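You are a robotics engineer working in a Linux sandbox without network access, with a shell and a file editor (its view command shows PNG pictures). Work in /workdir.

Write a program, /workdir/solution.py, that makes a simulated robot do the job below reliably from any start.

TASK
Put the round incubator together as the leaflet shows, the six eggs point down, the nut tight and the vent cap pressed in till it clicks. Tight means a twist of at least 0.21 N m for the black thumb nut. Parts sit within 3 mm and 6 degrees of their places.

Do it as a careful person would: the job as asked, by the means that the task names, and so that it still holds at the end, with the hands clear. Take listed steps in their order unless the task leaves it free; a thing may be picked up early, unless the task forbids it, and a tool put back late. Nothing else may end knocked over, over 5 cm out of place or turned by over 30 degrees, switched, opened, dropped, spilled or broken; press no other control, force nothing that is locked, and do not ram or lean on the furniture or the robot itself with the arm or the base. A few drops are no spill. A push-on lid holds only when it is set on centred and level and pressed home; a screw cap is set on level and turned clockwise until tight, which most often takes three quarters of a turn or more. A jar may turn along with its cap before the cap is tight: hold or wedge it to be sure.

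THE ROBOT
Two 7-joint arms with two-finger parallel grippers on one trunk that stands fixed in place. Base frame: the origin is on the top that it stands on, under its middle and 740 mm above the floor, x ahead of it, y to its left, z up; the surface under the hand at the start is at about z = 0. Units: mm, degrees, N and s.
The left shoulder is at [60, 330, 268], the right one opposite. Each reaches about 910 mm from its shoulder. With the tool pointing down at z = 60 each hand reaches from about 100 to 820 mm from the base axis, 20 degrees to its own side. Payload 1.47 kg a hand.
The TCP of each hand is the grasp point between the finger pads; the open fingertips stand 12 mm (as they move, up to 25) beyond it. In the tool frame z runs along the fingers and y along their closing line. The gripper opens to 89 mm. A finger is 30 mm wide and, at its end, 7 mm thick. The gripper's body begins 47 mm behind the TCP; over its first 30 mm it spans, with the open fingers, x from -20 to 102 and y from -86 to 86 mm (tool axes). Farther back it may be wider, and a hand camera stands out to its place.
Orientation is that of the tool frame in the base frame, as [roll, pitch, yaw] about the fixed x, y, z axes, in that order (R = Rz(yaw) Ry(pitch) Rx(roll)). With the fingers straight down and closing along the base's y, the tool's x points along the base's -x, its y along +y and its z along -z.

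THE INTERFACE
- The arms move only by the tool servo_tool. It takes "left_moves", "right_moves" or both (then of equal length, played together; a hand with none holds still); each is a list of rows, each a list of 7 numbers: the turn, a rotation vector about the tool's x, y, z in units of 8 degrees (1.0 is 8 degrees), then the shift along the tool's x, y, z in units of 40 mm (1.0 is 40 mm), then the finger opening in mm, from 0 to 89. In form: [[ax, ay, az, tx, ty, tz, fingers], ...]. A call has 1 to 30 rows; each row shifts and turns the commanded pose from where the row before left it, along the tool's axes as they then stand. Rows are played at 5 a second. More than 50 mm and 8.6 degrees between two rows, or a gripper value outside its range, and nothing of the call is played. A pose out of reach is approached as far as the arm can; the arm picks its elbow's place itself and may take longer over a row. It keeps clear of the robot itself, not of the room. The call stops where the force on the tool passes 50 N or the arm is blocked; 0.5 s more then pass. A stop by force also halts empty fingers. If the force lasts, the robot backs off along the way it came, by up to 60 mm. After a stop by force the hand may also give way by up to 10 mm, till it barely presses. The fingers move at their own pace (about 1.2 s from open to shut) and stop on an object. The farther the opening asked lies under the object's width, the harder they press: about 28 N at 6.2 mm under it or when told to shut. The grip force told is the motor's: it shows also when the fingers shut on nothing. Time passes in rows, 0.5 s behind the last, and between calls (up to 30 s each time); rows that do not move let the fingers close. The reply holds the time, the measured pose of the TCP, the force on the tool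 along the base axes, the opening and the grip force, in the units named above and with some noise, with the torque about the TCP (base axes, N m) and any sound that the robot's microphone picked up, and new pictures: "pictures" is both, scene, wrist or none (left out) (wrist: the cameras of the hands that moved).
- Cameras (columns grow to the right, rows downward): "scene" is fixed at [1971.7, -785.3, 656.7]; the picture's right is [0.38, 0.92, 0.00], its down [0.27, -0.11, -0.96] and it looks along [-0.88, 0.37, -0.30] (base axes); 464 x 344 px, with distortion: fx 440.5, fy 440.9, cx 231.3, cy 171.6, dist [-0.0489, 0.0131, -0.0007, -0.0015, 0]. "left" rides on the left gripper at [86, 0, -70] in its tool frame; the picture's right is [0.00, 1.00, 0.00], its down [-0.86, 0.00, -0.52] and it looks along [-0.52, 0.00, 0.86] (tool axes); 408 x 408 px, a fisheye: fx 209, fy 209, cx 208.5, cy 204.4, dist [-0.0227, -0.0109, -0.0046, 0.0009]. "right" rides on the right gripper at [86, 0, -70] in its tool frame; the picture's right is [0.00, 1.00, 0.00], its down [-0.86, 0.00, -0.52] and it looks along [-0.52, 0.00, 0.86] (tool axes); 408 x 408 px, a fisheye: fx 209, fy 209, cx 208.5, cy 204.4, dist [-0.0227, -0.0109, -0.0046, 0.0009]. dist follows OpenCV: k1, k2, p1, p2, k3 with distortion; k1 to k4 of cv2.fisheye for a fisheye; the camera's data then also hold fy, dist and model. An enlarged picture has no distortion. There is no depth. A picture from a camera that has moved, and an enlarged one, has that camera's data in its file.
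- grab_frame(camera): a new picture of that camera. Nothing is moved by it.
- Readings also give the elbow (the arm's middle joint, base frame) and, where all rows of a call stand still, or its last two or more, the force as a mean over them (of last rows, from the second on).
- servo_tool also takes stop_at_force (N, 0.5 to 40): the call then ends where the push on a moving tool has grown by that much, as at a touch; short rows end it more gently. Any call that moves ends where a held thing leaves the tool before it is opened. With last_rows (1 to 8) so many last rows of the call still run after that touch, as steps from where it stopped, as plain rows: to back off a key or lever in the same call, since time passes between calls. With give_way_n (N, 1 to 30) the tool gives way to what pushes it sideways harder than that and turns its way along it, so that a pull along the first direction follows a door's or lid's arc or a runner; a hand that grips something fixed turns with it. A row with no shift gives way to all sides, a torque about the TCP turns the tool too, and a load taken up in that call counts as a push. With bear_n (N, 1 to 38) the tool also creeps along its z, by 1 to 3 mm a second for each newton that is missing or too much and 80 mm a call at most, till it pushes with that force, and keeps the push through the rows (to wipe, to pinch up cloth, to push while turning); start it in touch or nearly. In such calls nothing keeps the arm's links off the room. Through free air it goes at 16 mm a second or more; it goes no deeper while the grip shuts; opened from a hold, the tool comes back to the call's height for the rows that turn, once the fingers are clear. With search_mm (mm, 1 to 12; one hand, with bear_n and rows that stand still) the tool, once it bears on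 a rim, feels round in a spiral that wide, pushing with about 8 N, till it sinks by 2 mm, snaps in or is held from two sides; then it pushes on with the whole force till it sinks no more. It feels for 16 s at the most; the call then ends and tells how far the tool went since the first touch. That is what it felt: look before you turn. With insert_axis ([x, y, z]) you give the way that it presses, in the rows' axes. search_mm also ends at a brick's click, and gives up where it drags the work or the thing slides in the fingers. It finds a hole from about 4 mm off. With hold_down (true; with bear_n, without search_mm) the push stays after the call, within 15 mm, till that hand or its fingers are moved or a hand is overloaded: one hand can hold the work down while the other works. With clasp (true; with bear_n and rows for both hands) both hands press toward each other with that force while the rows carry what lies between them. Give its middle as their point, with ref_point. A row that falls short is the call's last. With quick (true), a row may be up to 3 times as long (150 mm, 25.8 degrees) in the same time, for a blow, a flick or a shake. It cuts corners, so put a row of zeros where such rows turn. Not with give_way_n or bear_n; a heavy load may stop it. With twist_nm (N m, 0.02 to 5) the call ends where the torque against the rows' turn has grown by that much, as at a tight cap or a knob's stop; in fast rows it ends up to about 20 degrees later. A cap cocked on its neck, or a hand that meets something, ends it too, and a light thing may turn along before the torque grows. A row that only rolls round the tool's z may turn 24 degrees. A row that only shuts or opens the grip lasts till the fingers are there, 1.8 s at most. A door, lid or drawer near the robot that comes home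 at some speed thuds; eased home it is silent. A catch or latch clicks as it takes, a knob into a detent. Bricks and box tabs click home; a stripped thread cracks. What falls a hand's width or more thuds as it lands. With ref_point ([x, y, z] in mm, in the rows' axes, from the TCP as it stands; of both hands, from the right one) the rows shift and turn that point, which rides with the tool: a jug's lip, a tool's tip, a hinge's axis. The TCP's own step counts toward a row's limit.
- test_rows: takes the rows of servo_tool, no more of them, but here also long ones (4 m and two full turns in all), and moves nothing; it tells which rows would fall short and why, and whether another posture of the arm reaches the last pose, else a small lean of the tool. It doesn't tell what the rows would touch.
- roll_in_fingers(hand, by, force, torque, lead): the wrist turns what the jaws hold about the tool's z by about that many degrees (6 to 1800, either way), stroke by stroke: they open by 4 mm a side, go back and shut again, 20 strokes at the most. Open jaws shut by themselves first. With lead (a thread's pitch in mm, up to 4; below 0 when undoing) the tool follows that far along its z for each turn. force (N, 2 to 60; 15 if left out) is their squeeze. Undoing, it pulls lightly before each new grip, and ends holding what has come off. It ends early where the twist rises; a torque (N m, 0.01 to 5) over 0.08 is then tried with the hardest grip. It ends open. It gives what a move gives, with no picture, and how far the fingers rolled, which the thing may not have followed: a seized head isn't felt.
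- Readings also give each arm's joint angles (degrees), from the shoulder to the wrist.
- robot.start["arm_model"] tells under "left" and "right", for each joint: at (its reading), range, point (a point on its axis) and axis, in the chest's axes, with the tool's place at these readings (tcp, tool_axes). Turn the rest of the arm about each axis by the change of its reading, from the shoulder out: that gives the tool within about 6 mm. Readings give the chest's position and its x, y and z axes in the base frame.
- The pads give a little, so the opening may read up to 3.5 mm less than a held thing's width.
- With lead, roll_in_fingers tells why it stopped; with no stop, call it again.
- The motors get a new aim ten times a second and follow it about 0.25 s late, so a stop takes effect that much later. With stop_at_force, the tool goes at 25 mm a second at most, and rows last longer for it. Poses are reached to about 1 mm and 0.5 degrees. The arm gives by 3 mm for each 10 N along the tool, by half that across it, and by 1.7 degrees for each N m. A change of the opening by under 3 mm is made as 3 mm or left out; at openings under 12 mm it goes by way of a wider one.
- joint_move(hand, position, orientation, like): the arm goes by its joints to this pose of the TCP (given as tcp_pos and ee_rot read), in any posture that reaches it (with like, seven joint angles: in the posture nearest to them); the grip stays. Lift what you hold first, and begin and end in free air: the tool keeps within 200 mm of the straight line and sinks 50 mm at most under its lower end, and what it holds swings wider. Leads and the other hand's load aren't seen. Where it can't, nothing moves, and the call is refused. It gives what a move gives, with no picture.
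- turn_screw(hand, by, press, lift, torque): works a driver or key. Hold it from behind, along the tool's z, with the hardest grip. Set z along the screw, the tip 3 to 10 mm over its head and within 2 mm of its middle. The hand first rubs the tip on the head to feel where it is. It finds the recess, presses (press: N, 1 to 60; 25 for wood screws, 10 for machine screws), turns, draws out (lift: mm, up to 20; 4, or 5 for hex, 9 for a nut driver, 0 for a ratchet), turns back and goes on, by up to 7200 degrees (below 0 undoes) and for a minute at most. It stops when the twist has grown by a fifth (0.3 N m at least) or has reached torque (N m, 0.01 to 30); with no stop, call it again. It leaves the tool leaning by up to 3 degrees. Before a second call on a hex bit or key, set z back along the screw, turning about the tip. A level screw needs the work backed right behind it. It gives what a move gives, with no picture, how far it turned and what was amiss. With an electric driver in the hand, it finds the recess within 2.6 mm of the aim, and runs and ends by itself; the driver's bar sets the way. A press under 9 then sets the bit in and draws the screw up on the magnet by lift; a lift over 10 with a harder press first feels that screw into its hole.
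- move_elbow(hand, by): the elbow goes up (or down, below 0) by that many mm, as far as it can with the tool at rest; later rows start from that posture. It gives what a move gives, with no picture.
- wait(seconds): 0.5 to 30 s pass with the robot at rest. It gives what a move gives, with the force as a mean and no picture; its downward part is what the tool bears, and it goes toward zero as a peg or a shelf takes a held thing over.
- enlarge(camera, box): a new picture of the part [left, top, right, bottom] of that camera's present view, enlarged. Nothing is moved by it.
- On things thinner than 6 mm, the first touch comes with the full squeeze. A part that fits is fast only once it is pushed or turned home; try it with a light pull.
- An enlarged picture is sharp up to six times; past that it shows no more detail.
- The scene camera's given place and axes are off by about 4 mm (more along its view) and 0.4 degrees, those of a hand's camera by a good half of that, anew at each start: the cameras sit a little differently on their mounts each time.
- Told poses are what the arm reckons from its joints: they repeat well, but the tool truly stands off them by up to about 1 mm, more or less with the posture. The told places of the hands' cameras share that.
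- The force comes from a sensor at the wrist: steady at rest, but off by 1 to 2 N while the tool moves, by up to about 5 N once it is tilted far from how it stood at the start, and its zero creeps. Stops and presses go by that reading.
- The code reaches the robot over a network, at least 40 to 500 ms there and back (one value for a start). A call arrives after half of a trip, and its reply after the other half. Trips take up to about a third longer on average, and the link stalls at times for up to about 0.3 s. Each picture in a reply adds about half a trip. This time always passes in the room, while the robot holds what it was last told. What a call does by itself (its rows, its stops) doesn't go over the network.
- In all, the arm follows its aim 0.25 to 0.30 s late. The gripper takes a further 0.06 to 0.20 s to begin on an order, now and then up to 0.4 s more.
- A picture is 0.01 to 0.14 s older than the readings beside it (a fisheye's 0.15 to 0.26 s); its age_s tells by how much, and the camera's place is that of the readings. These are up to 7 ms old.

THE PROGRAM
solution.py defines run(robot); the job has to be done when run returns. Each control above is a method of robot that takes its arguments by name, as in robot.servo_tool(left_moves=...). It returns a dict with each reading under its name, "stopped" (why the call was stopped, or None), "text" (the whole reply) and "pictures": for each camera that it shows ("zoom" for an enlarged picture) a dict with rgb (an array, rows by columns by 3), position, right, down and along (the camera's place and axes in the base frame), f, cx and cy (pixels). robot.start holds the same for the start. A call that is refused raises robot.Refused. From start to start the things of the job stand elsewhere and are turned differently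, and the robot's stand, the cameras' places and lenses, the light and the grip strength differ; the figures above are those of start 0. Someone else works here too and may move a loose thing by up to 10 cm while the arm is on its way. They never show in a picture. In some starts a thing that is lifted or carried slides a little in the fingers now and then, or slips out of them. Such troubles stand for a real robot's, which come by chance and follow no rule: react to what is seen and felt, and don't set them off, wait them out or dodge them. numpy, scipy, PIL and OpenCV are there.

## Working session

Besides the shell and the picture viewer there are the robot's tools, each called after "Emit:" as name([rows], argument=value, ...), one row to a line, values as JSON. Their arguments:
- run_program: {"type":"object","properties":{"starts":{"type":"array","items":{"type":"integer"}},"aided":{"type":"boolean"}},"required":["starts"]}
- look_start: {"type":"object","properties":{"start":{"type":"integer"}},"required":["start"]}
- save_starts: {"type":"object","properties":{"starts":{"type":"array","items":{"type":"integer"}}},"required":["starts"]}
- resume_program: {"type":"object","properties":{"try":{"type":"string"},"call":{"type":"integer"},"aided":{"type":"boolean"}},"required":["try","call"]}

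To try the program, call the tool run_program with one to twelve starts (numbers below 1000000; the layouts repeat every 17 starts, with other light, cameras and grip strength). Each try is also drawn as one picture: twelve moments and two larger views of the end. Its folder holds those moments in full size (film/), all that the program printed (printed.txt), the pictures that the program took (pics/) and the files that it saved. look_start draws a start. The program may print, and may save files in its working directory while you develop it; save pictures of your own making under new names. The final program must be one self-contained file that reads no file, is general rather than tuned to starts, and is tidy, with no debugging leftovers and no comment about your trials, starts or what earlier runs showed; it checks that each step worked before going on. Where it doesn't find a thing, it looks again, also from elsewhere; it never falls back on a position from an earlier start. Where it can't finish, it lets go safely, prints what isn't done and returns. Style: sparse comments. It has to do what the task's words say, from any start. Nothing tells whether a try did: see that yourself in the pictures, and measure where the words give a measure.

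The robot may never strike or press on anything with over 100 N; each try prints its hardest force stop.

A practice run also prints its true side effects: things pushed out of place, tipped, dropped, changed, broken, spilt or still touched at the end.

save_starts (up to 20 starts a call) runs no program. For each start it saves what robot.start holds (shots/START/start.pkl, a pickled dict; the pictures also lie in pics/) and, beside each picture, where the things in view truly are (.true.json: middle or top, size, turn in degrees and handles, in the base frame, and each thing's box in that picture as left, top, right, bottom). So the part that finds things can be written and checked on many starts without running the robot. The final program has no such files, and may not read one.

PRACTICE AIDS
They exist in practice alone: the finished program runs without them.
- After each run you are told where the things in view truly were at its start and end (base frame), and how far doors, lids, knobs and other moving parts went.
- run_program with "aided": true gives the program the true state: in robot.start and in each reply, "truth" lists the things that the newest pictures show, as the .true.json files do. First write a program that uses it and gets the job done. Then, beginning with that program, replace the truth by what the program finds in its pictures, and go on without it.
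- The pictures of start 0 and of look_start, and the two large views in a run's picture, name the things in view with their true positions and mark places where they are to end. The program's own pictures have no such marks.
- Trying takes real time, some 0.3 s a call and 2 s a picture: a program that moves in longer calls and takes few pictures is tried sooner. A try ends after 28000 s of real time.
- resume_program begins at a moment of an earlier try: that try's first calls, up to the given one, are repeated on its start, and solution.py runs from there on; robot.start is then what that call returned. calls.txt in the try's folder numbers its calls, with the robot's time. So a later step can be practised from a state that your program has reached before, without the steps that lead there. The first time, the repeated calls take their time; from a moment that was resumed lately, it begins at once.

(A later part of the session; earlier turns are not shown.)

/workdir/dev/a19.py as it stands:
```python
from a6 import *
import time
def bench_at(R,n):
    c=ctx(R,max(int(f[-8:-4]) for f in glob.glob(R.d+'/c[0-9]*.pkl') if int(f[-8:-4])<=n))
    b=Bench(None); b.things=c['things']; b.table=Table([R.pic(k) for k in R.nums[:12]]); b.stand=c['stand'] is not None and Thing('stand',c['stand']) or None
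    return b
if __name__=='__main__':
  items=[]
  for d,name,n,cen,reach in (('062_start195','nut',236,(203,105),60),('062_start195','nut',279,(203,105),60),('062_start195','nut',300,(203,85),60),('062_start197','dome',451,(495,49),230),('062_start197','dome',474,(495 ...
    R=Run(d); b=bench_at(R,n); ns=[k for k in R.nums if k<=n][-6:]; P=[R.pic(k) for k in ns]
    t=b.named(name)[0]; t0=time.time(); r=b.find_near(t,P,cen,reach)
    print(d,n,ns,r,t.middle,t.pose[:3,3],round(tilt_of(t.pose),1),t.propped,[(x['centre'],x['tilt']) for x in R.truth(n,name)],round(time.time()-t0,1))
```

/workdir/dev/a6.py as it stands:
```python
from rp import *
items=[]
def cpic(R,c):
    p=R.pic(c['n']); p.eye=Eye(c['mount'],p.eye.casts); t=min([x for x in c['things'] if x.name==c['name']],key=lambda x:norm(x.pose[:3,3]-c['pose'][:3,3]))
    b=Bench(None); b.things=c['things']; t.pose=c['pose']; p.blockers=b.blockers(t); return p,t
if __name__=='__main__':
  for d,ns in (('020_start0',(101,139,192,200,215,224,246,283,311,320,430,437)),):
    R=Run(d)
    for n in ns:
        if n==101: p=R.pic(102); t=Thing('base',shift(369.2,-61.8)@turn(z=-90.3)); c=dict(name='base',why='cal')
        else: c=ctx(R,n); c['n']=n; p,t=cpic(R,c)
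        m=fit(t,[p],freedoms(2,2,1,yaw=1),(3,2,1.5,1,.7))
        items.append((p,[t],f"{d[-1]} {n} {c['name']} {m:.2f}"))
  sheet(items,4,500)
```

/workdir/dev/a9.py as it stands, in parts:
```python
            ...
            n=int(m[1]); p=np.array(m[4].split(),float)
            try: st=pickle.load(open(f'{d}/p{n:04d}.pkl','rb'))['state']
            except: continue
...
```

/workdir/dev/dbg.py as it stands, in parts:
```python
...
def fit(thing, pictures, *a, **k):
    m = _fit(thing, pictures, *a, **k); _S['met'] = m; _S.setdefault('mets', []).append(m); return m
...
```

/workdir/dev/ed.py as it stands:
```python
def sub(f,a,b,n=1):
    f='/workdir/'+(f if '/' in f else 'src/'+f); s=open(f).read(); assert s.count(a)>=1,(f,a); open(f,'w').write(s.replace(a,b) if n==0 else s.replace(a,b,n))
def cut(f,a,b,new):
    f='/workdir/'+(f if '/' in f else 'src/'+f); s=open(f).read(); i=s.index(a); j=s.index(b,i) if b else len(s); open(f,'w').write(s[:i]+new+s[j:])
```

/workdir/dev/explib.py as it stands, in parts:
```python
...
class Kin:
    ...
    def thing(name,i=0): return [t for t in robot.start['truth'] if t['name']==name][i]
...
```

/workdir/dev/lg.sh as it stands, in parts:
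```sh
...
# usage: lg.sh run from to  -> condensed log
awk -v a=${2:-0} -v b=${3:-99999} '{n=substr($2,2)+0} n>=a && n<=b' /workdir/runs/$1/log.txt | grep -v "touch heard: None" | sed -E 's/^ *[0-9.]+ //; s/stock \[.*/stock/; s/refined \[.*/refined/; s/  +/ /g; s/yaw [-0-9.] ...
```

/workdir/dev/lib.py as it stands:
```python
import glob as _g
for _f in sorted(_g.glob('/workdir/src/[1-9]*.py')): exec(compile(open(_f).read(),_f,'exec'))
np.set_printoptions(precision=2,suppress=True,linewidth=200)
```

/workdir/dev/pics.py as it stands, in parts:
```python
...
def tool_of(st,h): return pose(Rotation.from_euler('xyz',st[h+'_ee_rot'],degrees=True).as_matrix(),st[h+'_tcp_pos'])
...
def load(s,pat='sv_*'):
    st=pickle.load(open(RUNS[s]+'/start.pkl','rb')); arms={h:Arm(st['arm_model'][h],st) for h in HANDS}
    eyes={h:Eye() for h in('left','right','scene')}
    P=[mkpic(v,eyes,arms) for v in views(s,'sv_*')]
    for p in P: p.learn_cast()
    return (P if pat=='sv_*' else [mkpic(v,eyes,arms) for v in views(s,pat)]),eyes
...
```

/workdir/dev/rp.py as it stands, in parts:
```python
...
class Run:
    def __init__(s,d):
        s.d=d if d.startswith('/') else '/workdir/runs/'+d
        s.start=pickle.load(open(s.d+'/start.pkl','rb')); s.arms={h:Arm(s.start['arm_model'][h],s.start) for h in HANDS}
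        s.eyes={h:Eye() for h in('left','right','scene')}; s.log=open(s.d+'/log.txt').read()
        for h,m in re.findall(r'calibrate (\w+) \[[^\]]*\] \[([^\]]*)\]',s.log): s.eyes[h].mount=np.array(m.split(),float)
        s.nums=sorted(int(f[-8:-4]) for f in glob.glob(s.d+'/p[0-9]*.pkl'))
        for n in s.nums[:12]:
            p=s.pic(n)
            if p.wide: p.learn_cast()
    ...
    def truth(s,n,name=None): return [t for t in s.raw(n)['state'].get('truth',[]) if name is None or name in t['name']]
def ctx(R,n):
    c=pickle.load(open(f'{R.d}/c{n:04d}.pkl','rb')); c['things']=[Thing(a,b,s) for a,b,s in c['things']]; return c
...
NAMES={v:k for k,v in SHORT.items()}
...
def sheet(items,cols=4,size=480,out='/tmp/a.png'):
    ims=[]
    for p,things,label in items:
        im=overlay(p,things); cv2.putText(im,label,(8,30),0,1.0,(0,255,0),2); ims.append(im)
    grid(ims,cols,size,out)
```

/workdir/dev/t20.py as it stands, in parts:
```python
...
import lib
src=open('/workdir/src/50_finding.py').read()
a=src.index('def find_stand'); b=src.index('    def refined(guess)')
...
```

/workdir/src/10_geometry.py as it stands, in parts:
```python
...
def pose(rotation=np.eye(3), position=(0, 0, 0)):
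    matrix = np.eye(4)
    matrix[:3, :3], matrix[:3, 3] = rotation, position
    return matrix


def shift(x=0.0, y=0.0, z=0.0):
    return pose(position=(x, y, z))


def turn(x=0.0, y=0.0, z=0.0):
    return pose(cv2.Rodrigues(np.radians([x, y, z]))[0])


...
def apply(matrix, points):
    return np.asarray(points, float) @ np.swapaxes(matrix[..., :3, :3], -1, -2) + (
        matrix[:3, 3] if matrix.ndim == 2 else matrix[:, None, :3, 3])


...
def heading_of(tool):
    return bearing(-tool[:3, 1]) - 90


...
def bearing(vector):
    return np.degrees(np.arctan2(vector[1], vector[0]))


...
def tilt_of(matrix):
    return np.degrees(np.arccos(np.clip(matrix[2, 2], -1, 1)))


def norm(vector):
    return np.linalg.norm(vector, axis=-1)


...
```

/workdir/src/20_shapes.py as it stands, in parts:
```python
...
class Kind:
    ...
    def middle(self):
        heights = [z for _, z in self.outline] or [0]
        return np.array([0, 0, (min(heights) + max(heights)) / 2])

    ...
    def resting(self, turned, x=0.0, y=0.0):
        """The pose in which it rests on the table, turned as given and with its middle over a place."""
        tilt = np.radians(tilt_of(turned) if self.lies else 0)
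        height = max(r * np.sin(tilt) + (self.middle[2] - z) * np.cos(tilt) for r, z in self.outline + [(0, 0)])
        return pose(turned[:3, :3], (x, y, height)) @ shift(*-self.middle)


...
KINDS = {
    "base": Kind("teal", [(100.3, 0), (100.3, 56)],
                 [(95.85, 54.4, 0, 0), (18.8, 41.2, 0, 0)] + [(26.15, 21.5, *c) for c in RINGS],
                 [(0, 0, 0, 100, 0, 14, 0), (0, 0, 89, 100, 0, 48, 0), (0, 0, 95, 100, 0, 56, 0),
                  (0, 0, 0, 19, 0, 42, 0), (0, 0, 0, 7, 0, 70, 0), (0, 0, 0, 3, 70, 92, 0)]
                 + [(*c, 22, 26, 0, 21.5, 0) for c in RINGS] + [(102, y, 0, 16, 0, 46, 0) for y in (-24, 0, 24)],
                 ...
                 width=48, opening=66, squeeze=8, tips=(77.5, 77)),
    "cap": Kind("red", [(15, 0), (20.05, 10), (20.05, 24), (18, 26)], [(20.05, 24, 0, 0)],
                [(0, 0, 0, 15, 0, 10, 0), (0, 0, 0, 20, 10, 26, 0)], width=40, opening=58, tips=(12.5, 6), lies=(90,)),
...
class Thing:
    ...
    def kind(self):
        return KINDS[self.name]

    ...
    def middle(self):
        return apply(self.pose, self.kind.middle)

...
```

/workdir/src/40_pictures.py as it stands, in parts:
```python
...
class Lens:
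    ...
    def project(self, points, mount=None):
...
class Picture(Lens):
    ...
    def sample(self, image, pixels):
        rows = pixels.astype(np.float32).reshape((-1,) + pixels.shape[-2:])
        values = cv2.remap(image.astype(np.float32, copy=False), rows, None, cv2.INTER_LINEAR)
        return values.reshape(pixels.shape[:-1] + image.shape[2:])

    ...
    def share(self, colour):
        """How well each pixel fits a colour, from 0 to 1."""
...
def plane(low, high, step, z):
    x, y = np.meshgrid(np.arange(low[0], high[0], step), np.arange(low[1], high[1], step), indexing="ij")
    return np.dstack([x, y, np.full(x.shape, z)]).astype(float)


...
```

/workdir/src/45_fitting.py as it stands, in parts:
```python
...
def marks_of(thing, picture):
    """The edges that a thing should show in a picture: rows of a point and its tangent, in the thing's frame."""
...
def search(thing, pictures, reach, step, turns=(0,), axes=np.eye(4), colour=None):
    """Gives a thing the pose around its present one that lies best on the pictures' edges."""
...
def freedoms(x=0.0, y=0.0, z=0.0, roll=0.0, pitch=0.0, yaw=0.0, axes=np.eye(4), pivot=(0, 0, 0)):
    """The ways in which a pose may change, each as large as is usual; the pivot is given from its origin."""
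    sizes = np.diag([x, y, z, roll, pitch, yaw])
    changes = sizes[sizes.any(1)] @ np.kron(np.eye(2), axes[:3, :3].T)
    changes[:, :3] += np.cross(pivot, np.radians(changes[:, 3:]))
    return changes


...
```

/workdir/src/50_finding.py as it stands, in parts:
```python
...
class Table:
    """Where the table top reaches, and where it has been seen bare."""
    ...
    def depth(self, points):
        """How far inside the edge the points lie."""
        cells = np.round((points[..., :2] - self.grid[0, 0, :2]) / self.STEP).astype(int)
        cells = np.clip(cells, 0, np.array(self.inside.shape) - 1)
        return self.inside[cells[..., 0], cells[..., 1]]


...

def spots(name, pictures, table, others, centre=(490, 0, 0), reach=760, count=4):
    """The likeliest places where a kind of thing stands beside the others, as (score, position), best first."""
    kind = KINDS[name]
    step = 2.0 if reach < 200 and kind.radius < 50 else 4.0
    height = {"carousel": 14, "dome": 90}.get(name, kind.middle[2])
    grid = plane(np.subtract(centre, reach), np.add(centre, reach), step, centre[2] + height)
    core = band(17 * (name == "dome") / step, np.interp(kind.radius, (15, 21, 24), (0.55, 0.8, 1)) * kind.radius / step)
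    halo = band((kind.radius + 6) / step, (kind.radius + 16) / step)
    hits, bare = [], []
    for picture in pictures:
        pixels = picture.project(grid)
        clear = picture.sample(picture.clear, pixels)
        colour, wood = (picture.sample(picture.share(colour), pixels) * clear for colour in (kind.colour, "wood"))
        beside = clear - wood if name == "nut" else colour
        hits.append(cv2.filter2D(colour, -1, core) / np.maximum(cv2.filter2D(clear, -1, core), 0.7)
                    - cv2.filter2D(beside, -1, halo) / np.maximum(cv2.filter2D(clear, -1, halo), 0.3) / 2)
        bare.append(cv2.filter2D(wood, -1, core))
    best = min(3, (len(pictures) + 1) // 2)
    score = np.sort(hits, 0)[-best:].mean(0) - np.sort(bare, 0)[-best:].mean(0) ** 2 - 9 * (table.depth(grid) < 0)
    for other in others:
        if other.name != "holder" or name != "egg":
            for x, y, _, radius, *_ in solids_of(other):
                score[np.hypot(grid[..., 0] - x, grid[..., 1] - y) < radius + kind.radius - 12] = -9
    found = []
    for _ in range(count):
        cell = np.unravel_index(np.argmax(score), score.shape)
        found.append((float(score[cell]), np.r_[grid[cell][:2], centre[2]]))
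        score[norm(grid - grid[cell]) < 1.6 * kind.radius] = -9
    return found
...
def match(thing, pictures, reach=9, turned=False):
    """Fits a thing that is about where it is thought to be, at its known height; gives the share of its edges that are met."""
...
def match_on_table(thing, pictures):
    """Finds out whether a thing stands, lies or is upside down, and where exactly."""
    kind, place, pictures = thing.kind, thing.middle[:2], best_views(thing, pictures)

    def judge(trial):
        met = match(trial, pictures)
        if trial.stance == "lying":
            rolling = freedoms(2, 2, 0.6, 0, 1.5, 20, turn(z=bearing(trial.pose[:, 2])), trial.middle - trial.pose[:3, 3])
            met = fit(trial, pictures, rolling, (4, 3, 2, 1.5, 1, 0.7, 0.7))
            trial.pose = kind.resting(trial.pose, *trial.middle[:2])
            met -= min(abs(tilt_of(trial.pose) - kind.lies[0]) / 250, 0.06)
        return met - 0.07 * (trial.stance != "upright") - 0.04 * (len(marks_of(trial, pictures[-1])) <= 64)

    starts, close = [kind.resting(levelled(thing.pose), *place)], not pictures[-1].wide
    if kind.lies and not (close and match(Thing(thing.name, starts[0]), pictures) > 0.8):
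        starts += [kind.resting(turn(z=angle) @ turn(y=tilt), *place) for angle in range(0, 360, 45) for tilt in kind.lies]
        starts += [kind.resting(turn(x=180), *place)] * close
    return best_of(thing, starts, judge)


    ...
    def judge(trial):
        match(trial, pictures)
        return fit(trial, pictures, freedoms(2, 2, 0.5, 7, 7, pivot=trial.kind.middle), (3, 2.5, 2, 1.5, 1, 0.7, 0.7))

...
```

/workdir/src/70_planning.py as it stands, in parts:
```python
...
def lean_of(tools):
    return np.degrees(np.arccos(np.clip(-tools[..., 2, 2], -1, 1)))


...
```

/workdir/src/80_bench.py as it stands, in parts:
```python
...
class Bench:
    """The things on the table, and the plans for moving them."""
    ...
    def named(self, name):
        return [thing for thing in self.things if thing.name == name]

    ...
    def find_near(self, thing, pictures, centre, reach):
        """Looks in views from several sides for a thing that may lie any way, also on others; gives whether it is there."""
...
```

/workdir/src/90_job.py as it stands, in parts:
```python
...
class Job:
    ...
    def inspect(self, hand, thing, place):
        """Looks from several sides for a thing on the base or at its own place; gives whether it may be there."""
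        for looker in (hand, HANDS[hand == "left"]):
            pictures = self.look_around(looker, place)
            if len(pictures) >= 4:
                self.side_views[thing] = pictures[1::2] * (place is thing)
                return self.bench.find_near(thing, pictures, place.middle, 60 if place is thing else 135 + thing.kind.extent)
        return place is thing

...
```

View /tmp/a.png

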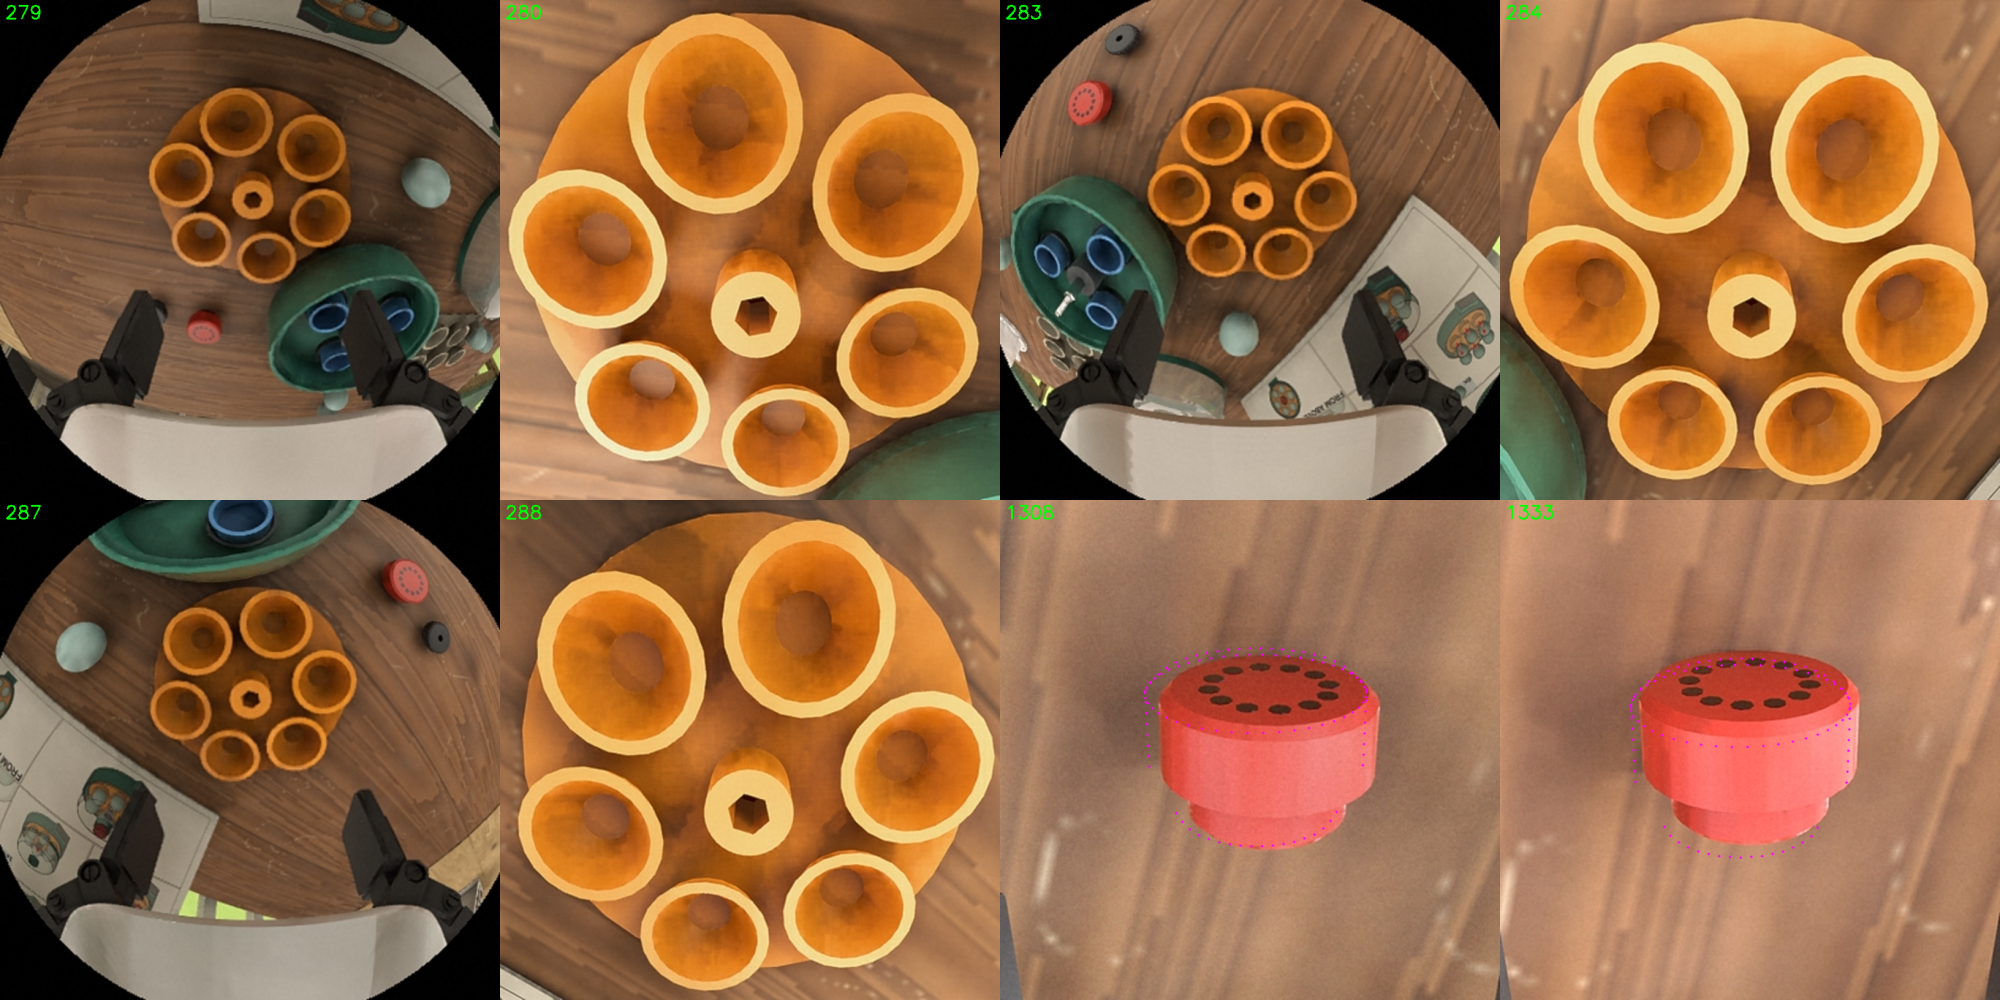

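```bash
cd /workdir/dev; cat > a21.py <<'EOF'
from a19 import *
import lib
items=[]
for d,n in (('063_start309',1308),('063_start309',1333),('063_start310',1133),('063_start310',1274)):
    R=Run(d); c=ctx(R,n); c['n']=n; p,t=cpic(R,c)
    rec=[]; _b=lib.best_of
    def spy(thing,starts,judge):
        def j(tr):
            s=tr.pose; m=judge(tr); rec.append((m,s,tr.pose)); return m
        return _b(thing,starts,j)
    lib.best_of=spy; match_on_table(t,[p]); lib.best_of=_b
    print(n,[(x['centre'],x['tilt']) for x in R.truth(n,'cap')], 'tool lean',lean_of(p.tool))
    for m,s,e in rec: print('  ',round(m,2),round(tilt_of(s)),round(bearing(s[:,2])),'->',apply(e,t.kind.middle),round(tilt_of(e)),round(bearing(e[:,2])))
    for m,s,e in sorted(rec,key=lambda r:-r[0])[:2]: items.append((p,[Thing('cap',e)],f'{n} {m:.2f}'))
sheet(items,4,500)
EOF
python a21.py
```

```text
1308 [([640.0, -62.0, 20.0], 90)] tool lean 6.000830227489365
   0.47 0 0 -> [640.25 -61.83  13.  ] 0 0
   0.29 90 0 -> [637.99 -61.75  20.26] 91 10
   0.25 90 45 -> [641.02 -63.64  20.1 ] 89 49
   0.23 90 90 -> [641.17 -64.09  20.1 ] 89 83
   0.24 90 135 -> [640.1  -61.06  20.06] 90 144
   0.48 90 180 -> [640.81 -61.7   20.2 ] 86 -166
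   0.29 90 -135 -> [643.9  -60.18  20.34] 92 -140
   0.24 90 -90 -> [638.27 -63.52  20.17] 91 -97
   0.19 90 -45 -> [639.82 -60.39  20.09] 89 -43
   0.33 180 -90 -> [637.03 -63.68  13.  ] 180 -90
1333 [([640.0, -62.0, 20.0], 90)] tool lean 16.05825011988114
   0.39 0 0 -> [642.   -63.92  13.  ] 0 0
   0.41 90 0 -> [641.28 -62.92  20.46] 92 9
   0.22 90 45 -> [636.33 -69.07  20.13] 88 42
   0.24 90 90 -> [642.71 -64.9   20.09] 89 87
   0.21 90 135 -> [643.79 -63.91  20.07] 90 143
   0.46 90 180 -> [642.17 -63.02  20.19] 87 -168
   0.21 90 -135 -> [645.13 -61.36  20.06] 90 -136
   0.28 90 -90 -> [638.64 -65.07  20.11] 89 -88
   0.15 90 -45 -> [639.27 -60.3   20.14] 90 -36
   0.36 180 -90 -> [637.92 -65.91  13.  ] 180 -90
1133 [([107.0, -244.0, 20.0], 90)] tool lean 41.80009760210924
   0.23 0 0 -> [ 103.44 -256.3    13.  ] 0 0
   0.28 90 0 -> [ 104.98 -242.77   20.13] 90 -5
   0.23 90 45 -> [  98.16 -247.26   20.17] 91 31
   0.19 90 90 -> [ 104.89 -259.05   20.07] 90 96
   0.27 90 135 -> [ 104.69 -244.75   20.1 ] 89 135
   0.41 90 180 -> [ 110.39 -243.94   20.26] 91 173
   0.18 90 -135 -> [ 104.49 -241.9    20.08] 89 -140
   0.18 90 -90 -> [ 103.3  -239.06   20.12] 90 -106
   0.29 90 -45 -> [ 104.3  -243.05   20.38] 92 -42
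   0.23 180 -90 -> [ 102.57 -255.4    13.  ] 180 -90
1274 [([107.0, -244.0, 20.0], 90)] tool lean 42.30239754441119
   0.25 0 0 -> [ 101.   -260.03   13.  ] 0 0
   0.33 90 0 -> [ 104.55 -243.13   20.15] 91 -5
   0.23 90 45 -> [  95.86 -252.78   20.11] 89 47
   0.26 90 90 -> [ 103.68 -260.51   20.1 ] 90 91
   0.3 90 135 -> [ 104.97 -243.39   20.18] 87 136
   0.39 90 180 -> [ 111.36 -243.21   20.23] 91 177
   0.23 90 -135 -> [ 104.95 -241.9    20.19] 91 -136
   0.17 90 -90 -> [ 101.2  -239.39   20.15] 91 -84
   0.3 90 -45 -> [ 104.46 -243.39   20.06] 90 -40
   0.24 180 -90 -> [ 102.58 -255.11   13.  ] 180 -90
```

View /tmp/a.png

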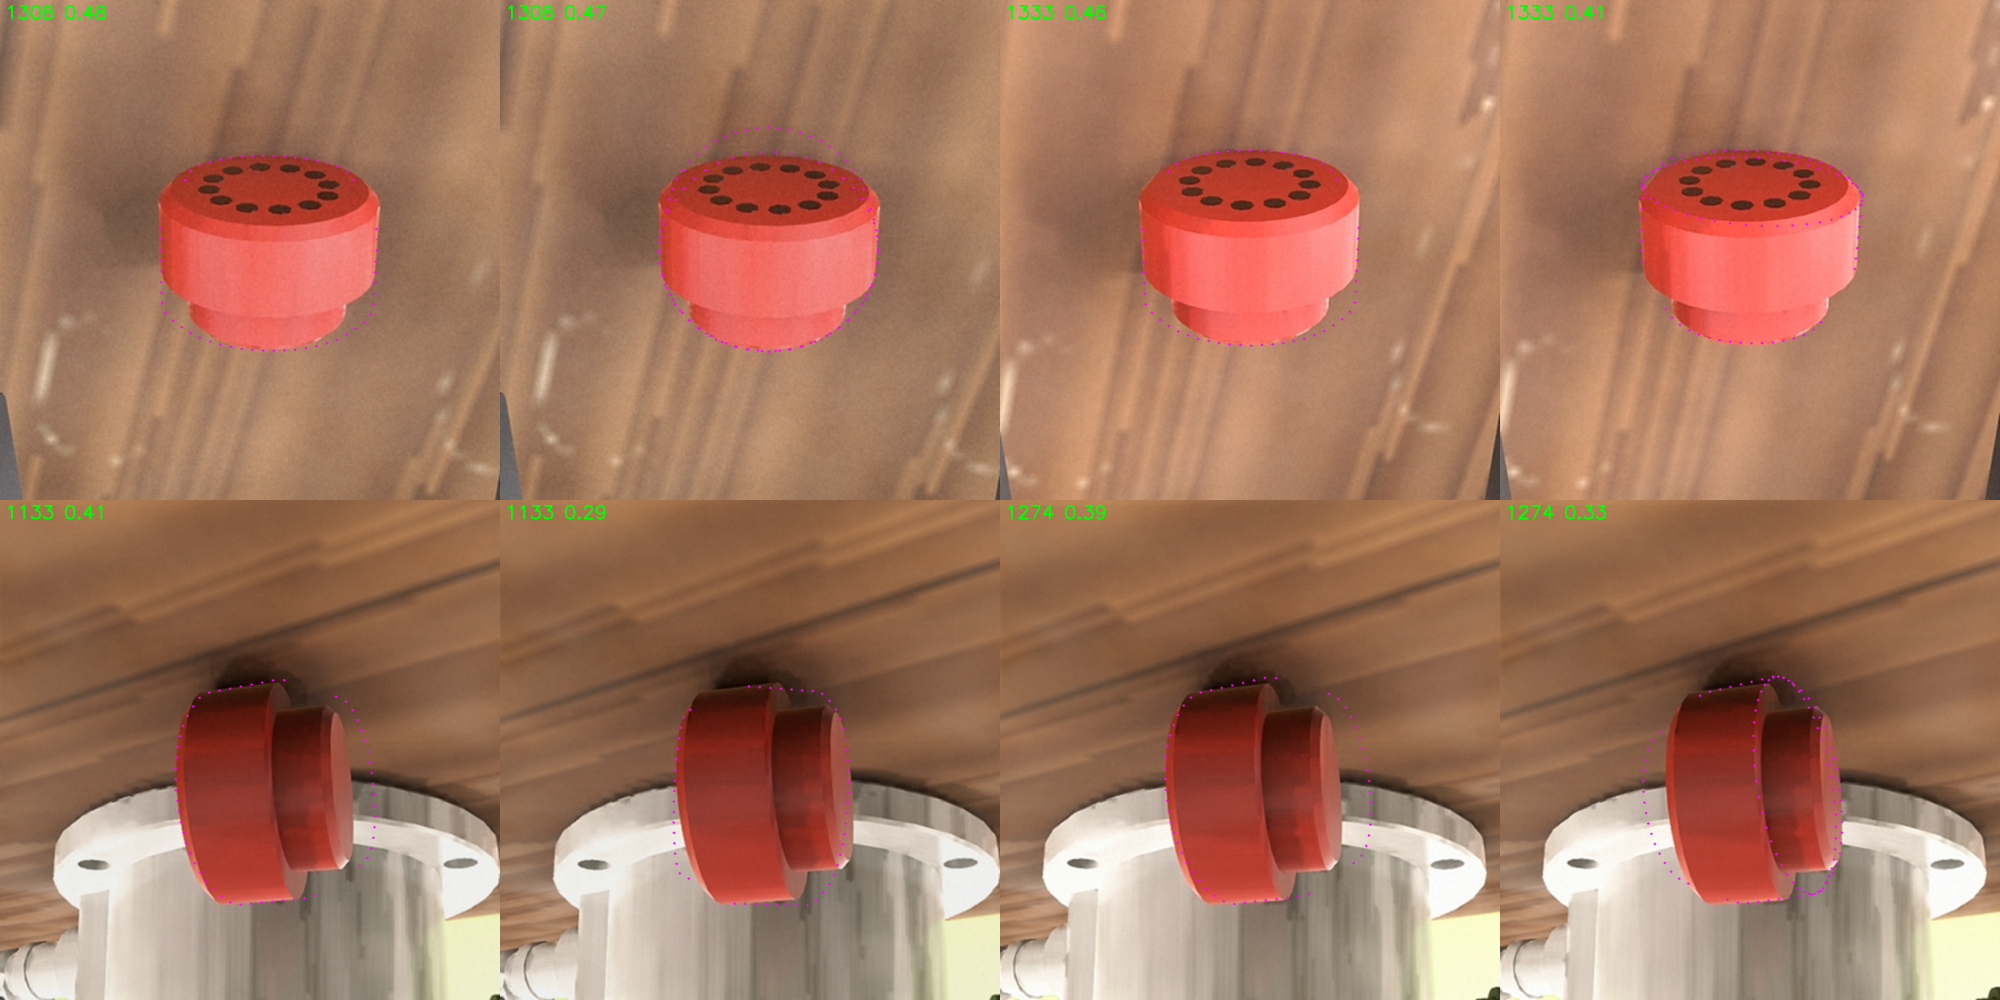

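```bash
cd /workdir/dev; cat > t31.py <<'EOF'
# single close-up examine regression on fallen things
from a6 import *
import os,time,lib,sys
CACHE='/tmp/fallen.pkl'
if not os.path.exists(CACHE) or 'new' in sys.argv:
    L=[]
    for d in sorted(glob.glob('/workdir/runs/0[4-9]*_start*')):
        if not os.path.exists(d+'/log.txt') or not os.path.exists(d+'/start.pkl'): continue
        seen=[]; up=0
        for f in sorted(glob.glob(d+'/c[0-9]*.pkl')):
            n=int(f[-8:-4]); c=pickle.load(open(f,'rb'))
            if not c['why'].endswith('take') or c['name'] in('dome','carousel') or os.path.exists(f'{d}/c{n-3:04d}.pkl') and pickle.load(open(f'{d}/c{n-3:04d}.pkl','rb'))['why'].endswith('take'): continue
            v=pickle.load(open(f'{d}/p{n:04d}.pkl','rb')); mid=apply(c['pose'],KINDS[c['name']].middle)
            T=[t for t in v['state'].get('truth') or [] if t['name']==NAMES[c['name']] and norm(np.subtract(t['centre'],mid))<16 and t['centre'][2]<28.5]
            if not T: continue
            t=T[0]; key=(c['name'],tuple(np.round(np.array(t['centre'])/4)),round(heading_of(tool_of(v['state'],v['hand']))/20))
            if key in seen: continue
            seen.append(key)
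            if t['tilt']<20:
                up+=1
                if up%6: continue
            L.append((d,n,t))
    pickle.dump(L,open(CACHE,'wb'))
L=pickle.load(open(CACHE,'rb')); runs={}; out=[]; items=[]; t0=time.time()
for d,n,tr in L:
    R=runs.setdefault(d,None) or Run(d); runs[d]=R
    c=ctx(R,n); c['n']=n; p,t=cpic(R,c)
    t.pose=shift(*t.middle[:2])
    m=match_on_table(t,[p]); err=norm(t.middle-tr['centre']); ok=m>=.5 and err<4.5 and abs(tilt_of(t.pose)-tr['tilt'])<18
    out.append((t.name,tr['tilt']>20,m,ok))
    if not ok or m<.6: print(os.path.basename(d),n,t.name,'true tilt',tr['tilt'],'got',round(tilt_of(t.pose)),'met %.2f err %.1f'%(m,err),'' if ok else 'BAD'); items.append((p,[t],f'{n} {m:.2f} {tilt_of(t.pose):.0f}/{tr["tilt"]}'))
for k in('pot','nut','egg','cap'):
    for f in(False,True):
        x=[o for o in out if o[0]==k and o[1]==f]
        if x: print(k,'fallen' if f else 'upright',len(x),'bad',sum(not o[3] for o in x),'mean met %.2f'%np.mean([o[2] for o in x]))
print(round(time.time()-t0),'s')
if items: sheet(items[:12],4,440)
EOF
time python t31.py new
```

```text
054_start171 1136 cap true tilt 0 got 0 met 0.96 err 4.7 BAD
057_start171 161 egg true tilt 84 got 84 met 0.47 err 4.1 BAD
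057_start171 289 cap true tilt 0 got 0 met 0.96 err 4.6 BAD
062_start195 222 nut true tilt 47 got 90 met 0.56 err 8.6 BAD
062_start203 500 cap true tilt 90 got 0 met 0.37 err 7.2 BAD
062_start203 509 cap true tilt 90 got 0 met 0.33 err 9.6 BAD
063_start309 1308 cap true tilt 90 got 0 met 0.48 err 7.0 BAD
063_start310 1133 cap true tilt 90 got 91 met 0.41 err 3.4 BAD
pot upright 4 bad 0 mean met 0.97
pot fallen 1 bad 0 mean met 0.83
nut upright 3 bad 0 mean met 0.89
nut fallen 11 bad 1 mean met 0.75
egg upright 18 bad 0 mean met 0.90
egg fallen 20 bad 1 mean met 0.78
cap upright 9 bad 2 mean met 0.94
cap fallen 13 bad 4 mean met 0.66
35 s
real	0m37.971s
user	0m35.091s
sys	0m0.789s
```

```bash
cd /workdir; python - <<'EOF'
import sys; sys.path.insert(0,'dev')
from ed import *
cut('50_finding.py','''        met = match(trial, pictures)
        if trial.stance == "lying":''','''        return met - 0.07''','''        if trial.stance == "lying":
            search(trial, pictures, 9, 3, colour=kind.colour)
            for reaches, colour in ((6, 5, 4, 3, 2), kind.colour), ((2.5, 2, 1.5, 1, 0.7, 0.7), None):
                along = turn(z=bearing(trial.pose[:, 2]))
                met = fit(trial, pictures, freedoms(3, 3, 0.6, 0, 1.5, 20, along, trial.middle - trial.pose[:3, 3]), reaches, colour)
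            trial.pose = kind.resting(trial.pose, *trial.middle[:2])
            met -= min(abs(tilt_of(trial.pose) - kind.lies[0]) / 250, 0.06)
        else:
            met = match(trial, pictures)
''')
EOF
cd dev; python t31.py
```

```text
049_start12 451 egg true tilt 84 got 180 met 0.33 err 11.2 BAD
054_start171 1136 cap true tilt 0 got 0 met 0.96 err 4.7 BAD
057_start171 161 egg true tilt 84 got 84 met 0.48 err 4.0 BAD
057_start171 289 cap true tilt 0 got 0 met 0.96 err 4.6 BAD
062_start195 222 nut true tilt 47 got 0 met 0.55 err 13.3 BAD
062_start203 509 cap true tilt 90 got 90 met 0.56 err 0.7 
pot upright 4 bad 0 mean met 0.97
pot fallen 1 bad 0 mean met 0.83
nut upright 3 bad 0 mean met 0.89
nut fallen 11 bad 1 mean met 0.75
egg upright 18 bad 0 mean met 0.90
egg fallen 20 bad 2 mean met 0.76
cap upright 9 bad 2 mean met 0.94
cap fallen 13 bad 0 mean met 0.74
32 s
```

View /tmp/a.png

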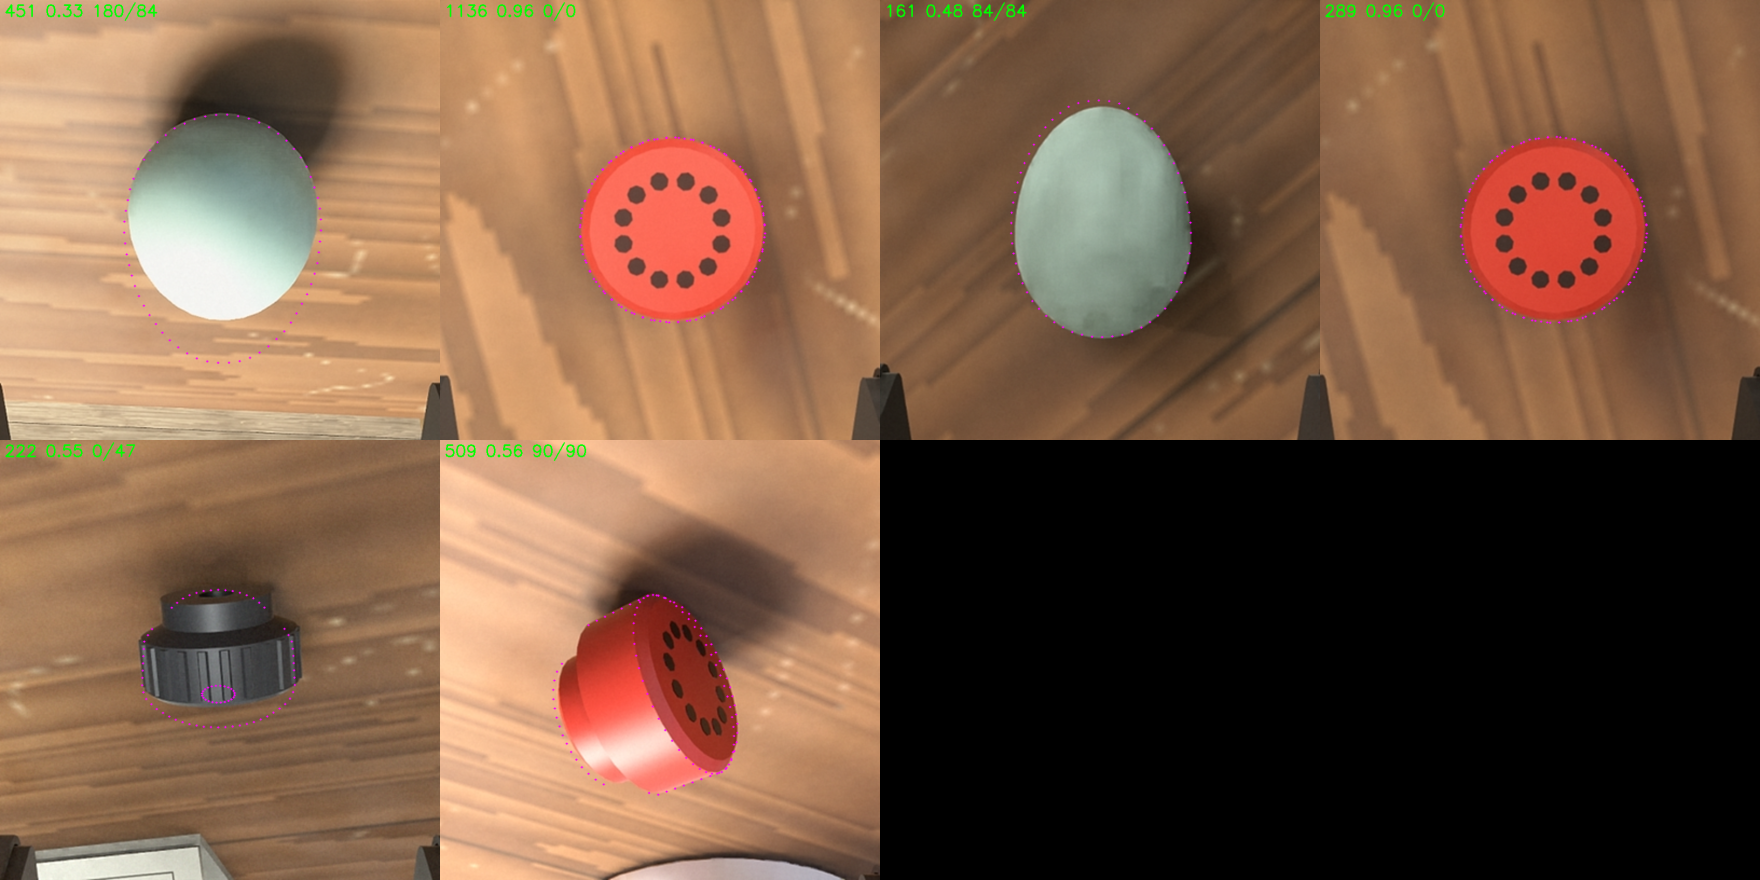

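```bash
cd /workdir; python - <<'EOF'
import sys; sys.path.insert(0,'dev')
from ed import *
sub('20_shapes.py','''[(15, 0), (20.05, 10), (20.05, 24), (18, 26)], [(20.05, 24, 0, 0)],''','''[(13.8, 0), (15, 1.5), (20.05, 10), (20.05, 24), (18, 26)], [(20.05, 24, 0, 0)],''')
EOF
cd dev; cp ../src/50_finding.py /tmp/50.py; echo chamfer; python t31.py | grep -v upright; python - <<'EOF'
from ed import *
sub('50_finding.py','''            search(trial, pictures, 9, 3, colour=kind.colour)
            for reaches, colour in ((6, 5, 4, 3, 2), kind.colour),''','''            search(trial, pictures, 12, 3, colour="wood")
            for reaches, colour in ((6, 5, 4, 3, 2), "wood"),''')
EOF
echo wood; python t31.py | grep -v upright; cp /tmp/50.py ../src/50_finding.py; python - <<'EOF'
from ed import *
sub('50_finding.py','''            search(trial, pictures, 9, 3, colour=kind.colour)
            for reaches, colour in ((6, 5, 4, 3, 2), kind.colour),''','''            search(trial, pictures, 12, 3, colour=kind.colour)
            for reaches, colour in ((6, 5, 4), kind.colour), ((6, 4, 3), "wood"),''')
EOF
echo both; python t31.py | grep -v upright
```

```text
chamfer
049_start12 451 egg true tilt 84 got 180 met 0.33 err 11.2 BAD
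054_start171 1136 cap true tilt 0 got 0 met 0.96 err 4.7 BAD
057_start171 161 egg true tilt 84 got 84 met 0.48 err 4.0 BAD
057_start171 289 cap true tilt 0 got 0 met 0.96 err 4.6 BAD
062_start195 222 nut true tilt 47 got 0 met 0.55 err 13.3 BAD
pot fallen 1 bad 0 mean met 0.83
nut fallen 11 bad 1 mean met 0.75
egg fallen 20 bad 2 mean met 0.76
cap fallen 13 bad 0 mean met 0.81
31 s
wood
054_start171 1136 cap true tilt 0 got 0 met 0.96 err 4.7 BAD
057_start171 289 cap true tilt 0 got 0 met 0.96 err 4.6 BAD
062_start195 222 nut true tilt 47 got 0 met 0.55 err 13.3 BAD
pot fallen 1 bad 0 mean met 0.83
nut fallen 11 bad 1 mean met 0.75
egg fallen 20 bad 0 mean met 0.79
cap fallen 13 bad 0 mean met 0.81
29 s
both
054_start171 1136 cap true tilt 0 got 0 met 0.96 err 4.7 BAD
057_start171 289 cap true tilt 0 got 0 met 0.96 err 4.6 BAD
062_start195 222 nut true tilt 47 got 0 met 0.55 err 13.3 BAD
pot fallen 1 bad 0 mean met 0.84
nut fallen 11 bad 1 mean met 0.75
egg fallen 20 bad 0 mean met 0.80
cap fallen 13 bad 0 mean met 0.81
33 s
```

```bash
cd /workdir; python - <<'EOF'
import sys; sys.path.insert(0,'dev')
from ed import *
sub('50_finding.py','''    grid = plane(np.subtract(centre, reach), np.add(centre, reach), step, centre[2] + height)
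''','''    span = reach + kind.radius + 16
    grid = plane(np.subtract(centre, span), np.add(centre, span), step, centre[2] + height)
''')
sub('50_finding.py','''np.sort(bare, 0)[-best:].mean(0) ** 2 - 9 * (table.depth(grid) < 0)
''','''np.sort(bare, 0)[-best:].mean(0) ** 2
    score[(table.depth(grid) < 0) | (norm((grid - centre)[..., :2]) > reach)] = -9
''')
sub('50_finding.py','centre=(490, 0, 0), reach=760','centre=(490, 0, 0), reach=800')
sub('50_finding.py','''        starts += [kind.resting(turn(x=180), *place)] * close
''','''        starts += [kind.resting(turn(x=180), *place)] * close + [thing.pose] * (thing.stance == "lying")
''')
sub('90_job.py','60 if place is thing else 135 + thing.kind.extent','45 if place is thing else 125 + thing.kind.extent')
EOF
cat > dev/t32.py <<'EOF'
# find_near regression
from a19 import *
import os,lib
def cases_b(pats):
    for pat in pats:
        for d in sorted(glob.glob('/workdir/runs/'+pat)):
            R=None
            for f in sorted(glob.glob(d+'/b[0-9]*.pkl')):
                c=pickle.load(open(f,'rb'))
                if 'centre' not in c: continue
                if R is None: R=Run(d); table=Table([R.pic(k) for k in R.nums[:12]])
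                yield R,table,int(f[-8:-4]),c
def inside(t,P):
    v=[]
    for p in P:
        m=apply(t.pose,marks_of(t,p)[:,:3]); px=p.project(np.vstack([t.middle+(m-t.middle)*k for k in(.5,.8)])); w=p.sample(p.clear,px)
        v.append(((p.sample(p.share(t.kind.colour),px)*w).sum()/max(w.sum(),1)))
    return np.array(v)
if __name__=='__main__':
  names=sys.argv[1].split(',')
  for R,table,n,c in cases_b(sys.argv[2:]):
    if c['name'] not in names: continue
    b=Bench(None); b.things=[Thing(*x) for x in c['things']]; b.table=table
    P=[R.pic(k) for k in [k for k in R.nums if k<=n][-c['views']:]]
    t=[x for x in b.named(c['name']) if np.allclose(x.pose,c['pose']) and x.seat is None]; t=t[0] if t else Thing(c['name'],c['pose'])
    reach=45 if c['reach']<=60 else 125+t.kind.extent
    T=[x for k in [k for k in R.nums if k<=n][-c['views']:] for x in R.truth(k) if x['name']==NAMES[t.name] and not any(norm(o.middle-x['centre'])<12 for o in b.named(t.name) if o is not t)]
    T=[x for x in T if norm(np.subtract(x['centre'][:2],c['centre'][:2]))<reach+25]
    t0=time.time(); r=b.find_near(t,P,c['centre'],reach); dt=time.time()-t0
    h={'pot':12.5,'egg':27.2,'carousel':17,'nut':9,'dome':47.5,'cap':13}[t.name]
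    err=min([norm(apply(t.pose,(0,0,h))-x['centre']) for x in T],default=99)
    print(os.path.basename(R.d),n,t.name,round(reach),r,t.middle.round(),round(tilt_of(t.pose)),'true',T and (T[-1]['centre'],T[-1]['tilt']),'OK' if (r and err<7) or (not r and not T) else 'MISS' if not r else 'FALSE',inside(t,P) if r else '',round(dt),flush=True)
EOF
cd dev; (python t32.py nut,cap '063*' > /tmp/o1.txt &) ; python t32.py carousel,pot,dome '063*' > /tmp/o2.txt; sleep 20; cat /tmp/o1.txt /tmp/o2.txt | cut -c5-170
```

```text
Still running in the background as job /tmp/bash_jobs.1000/70fbf0b0b4c9 (pid 14973).
```

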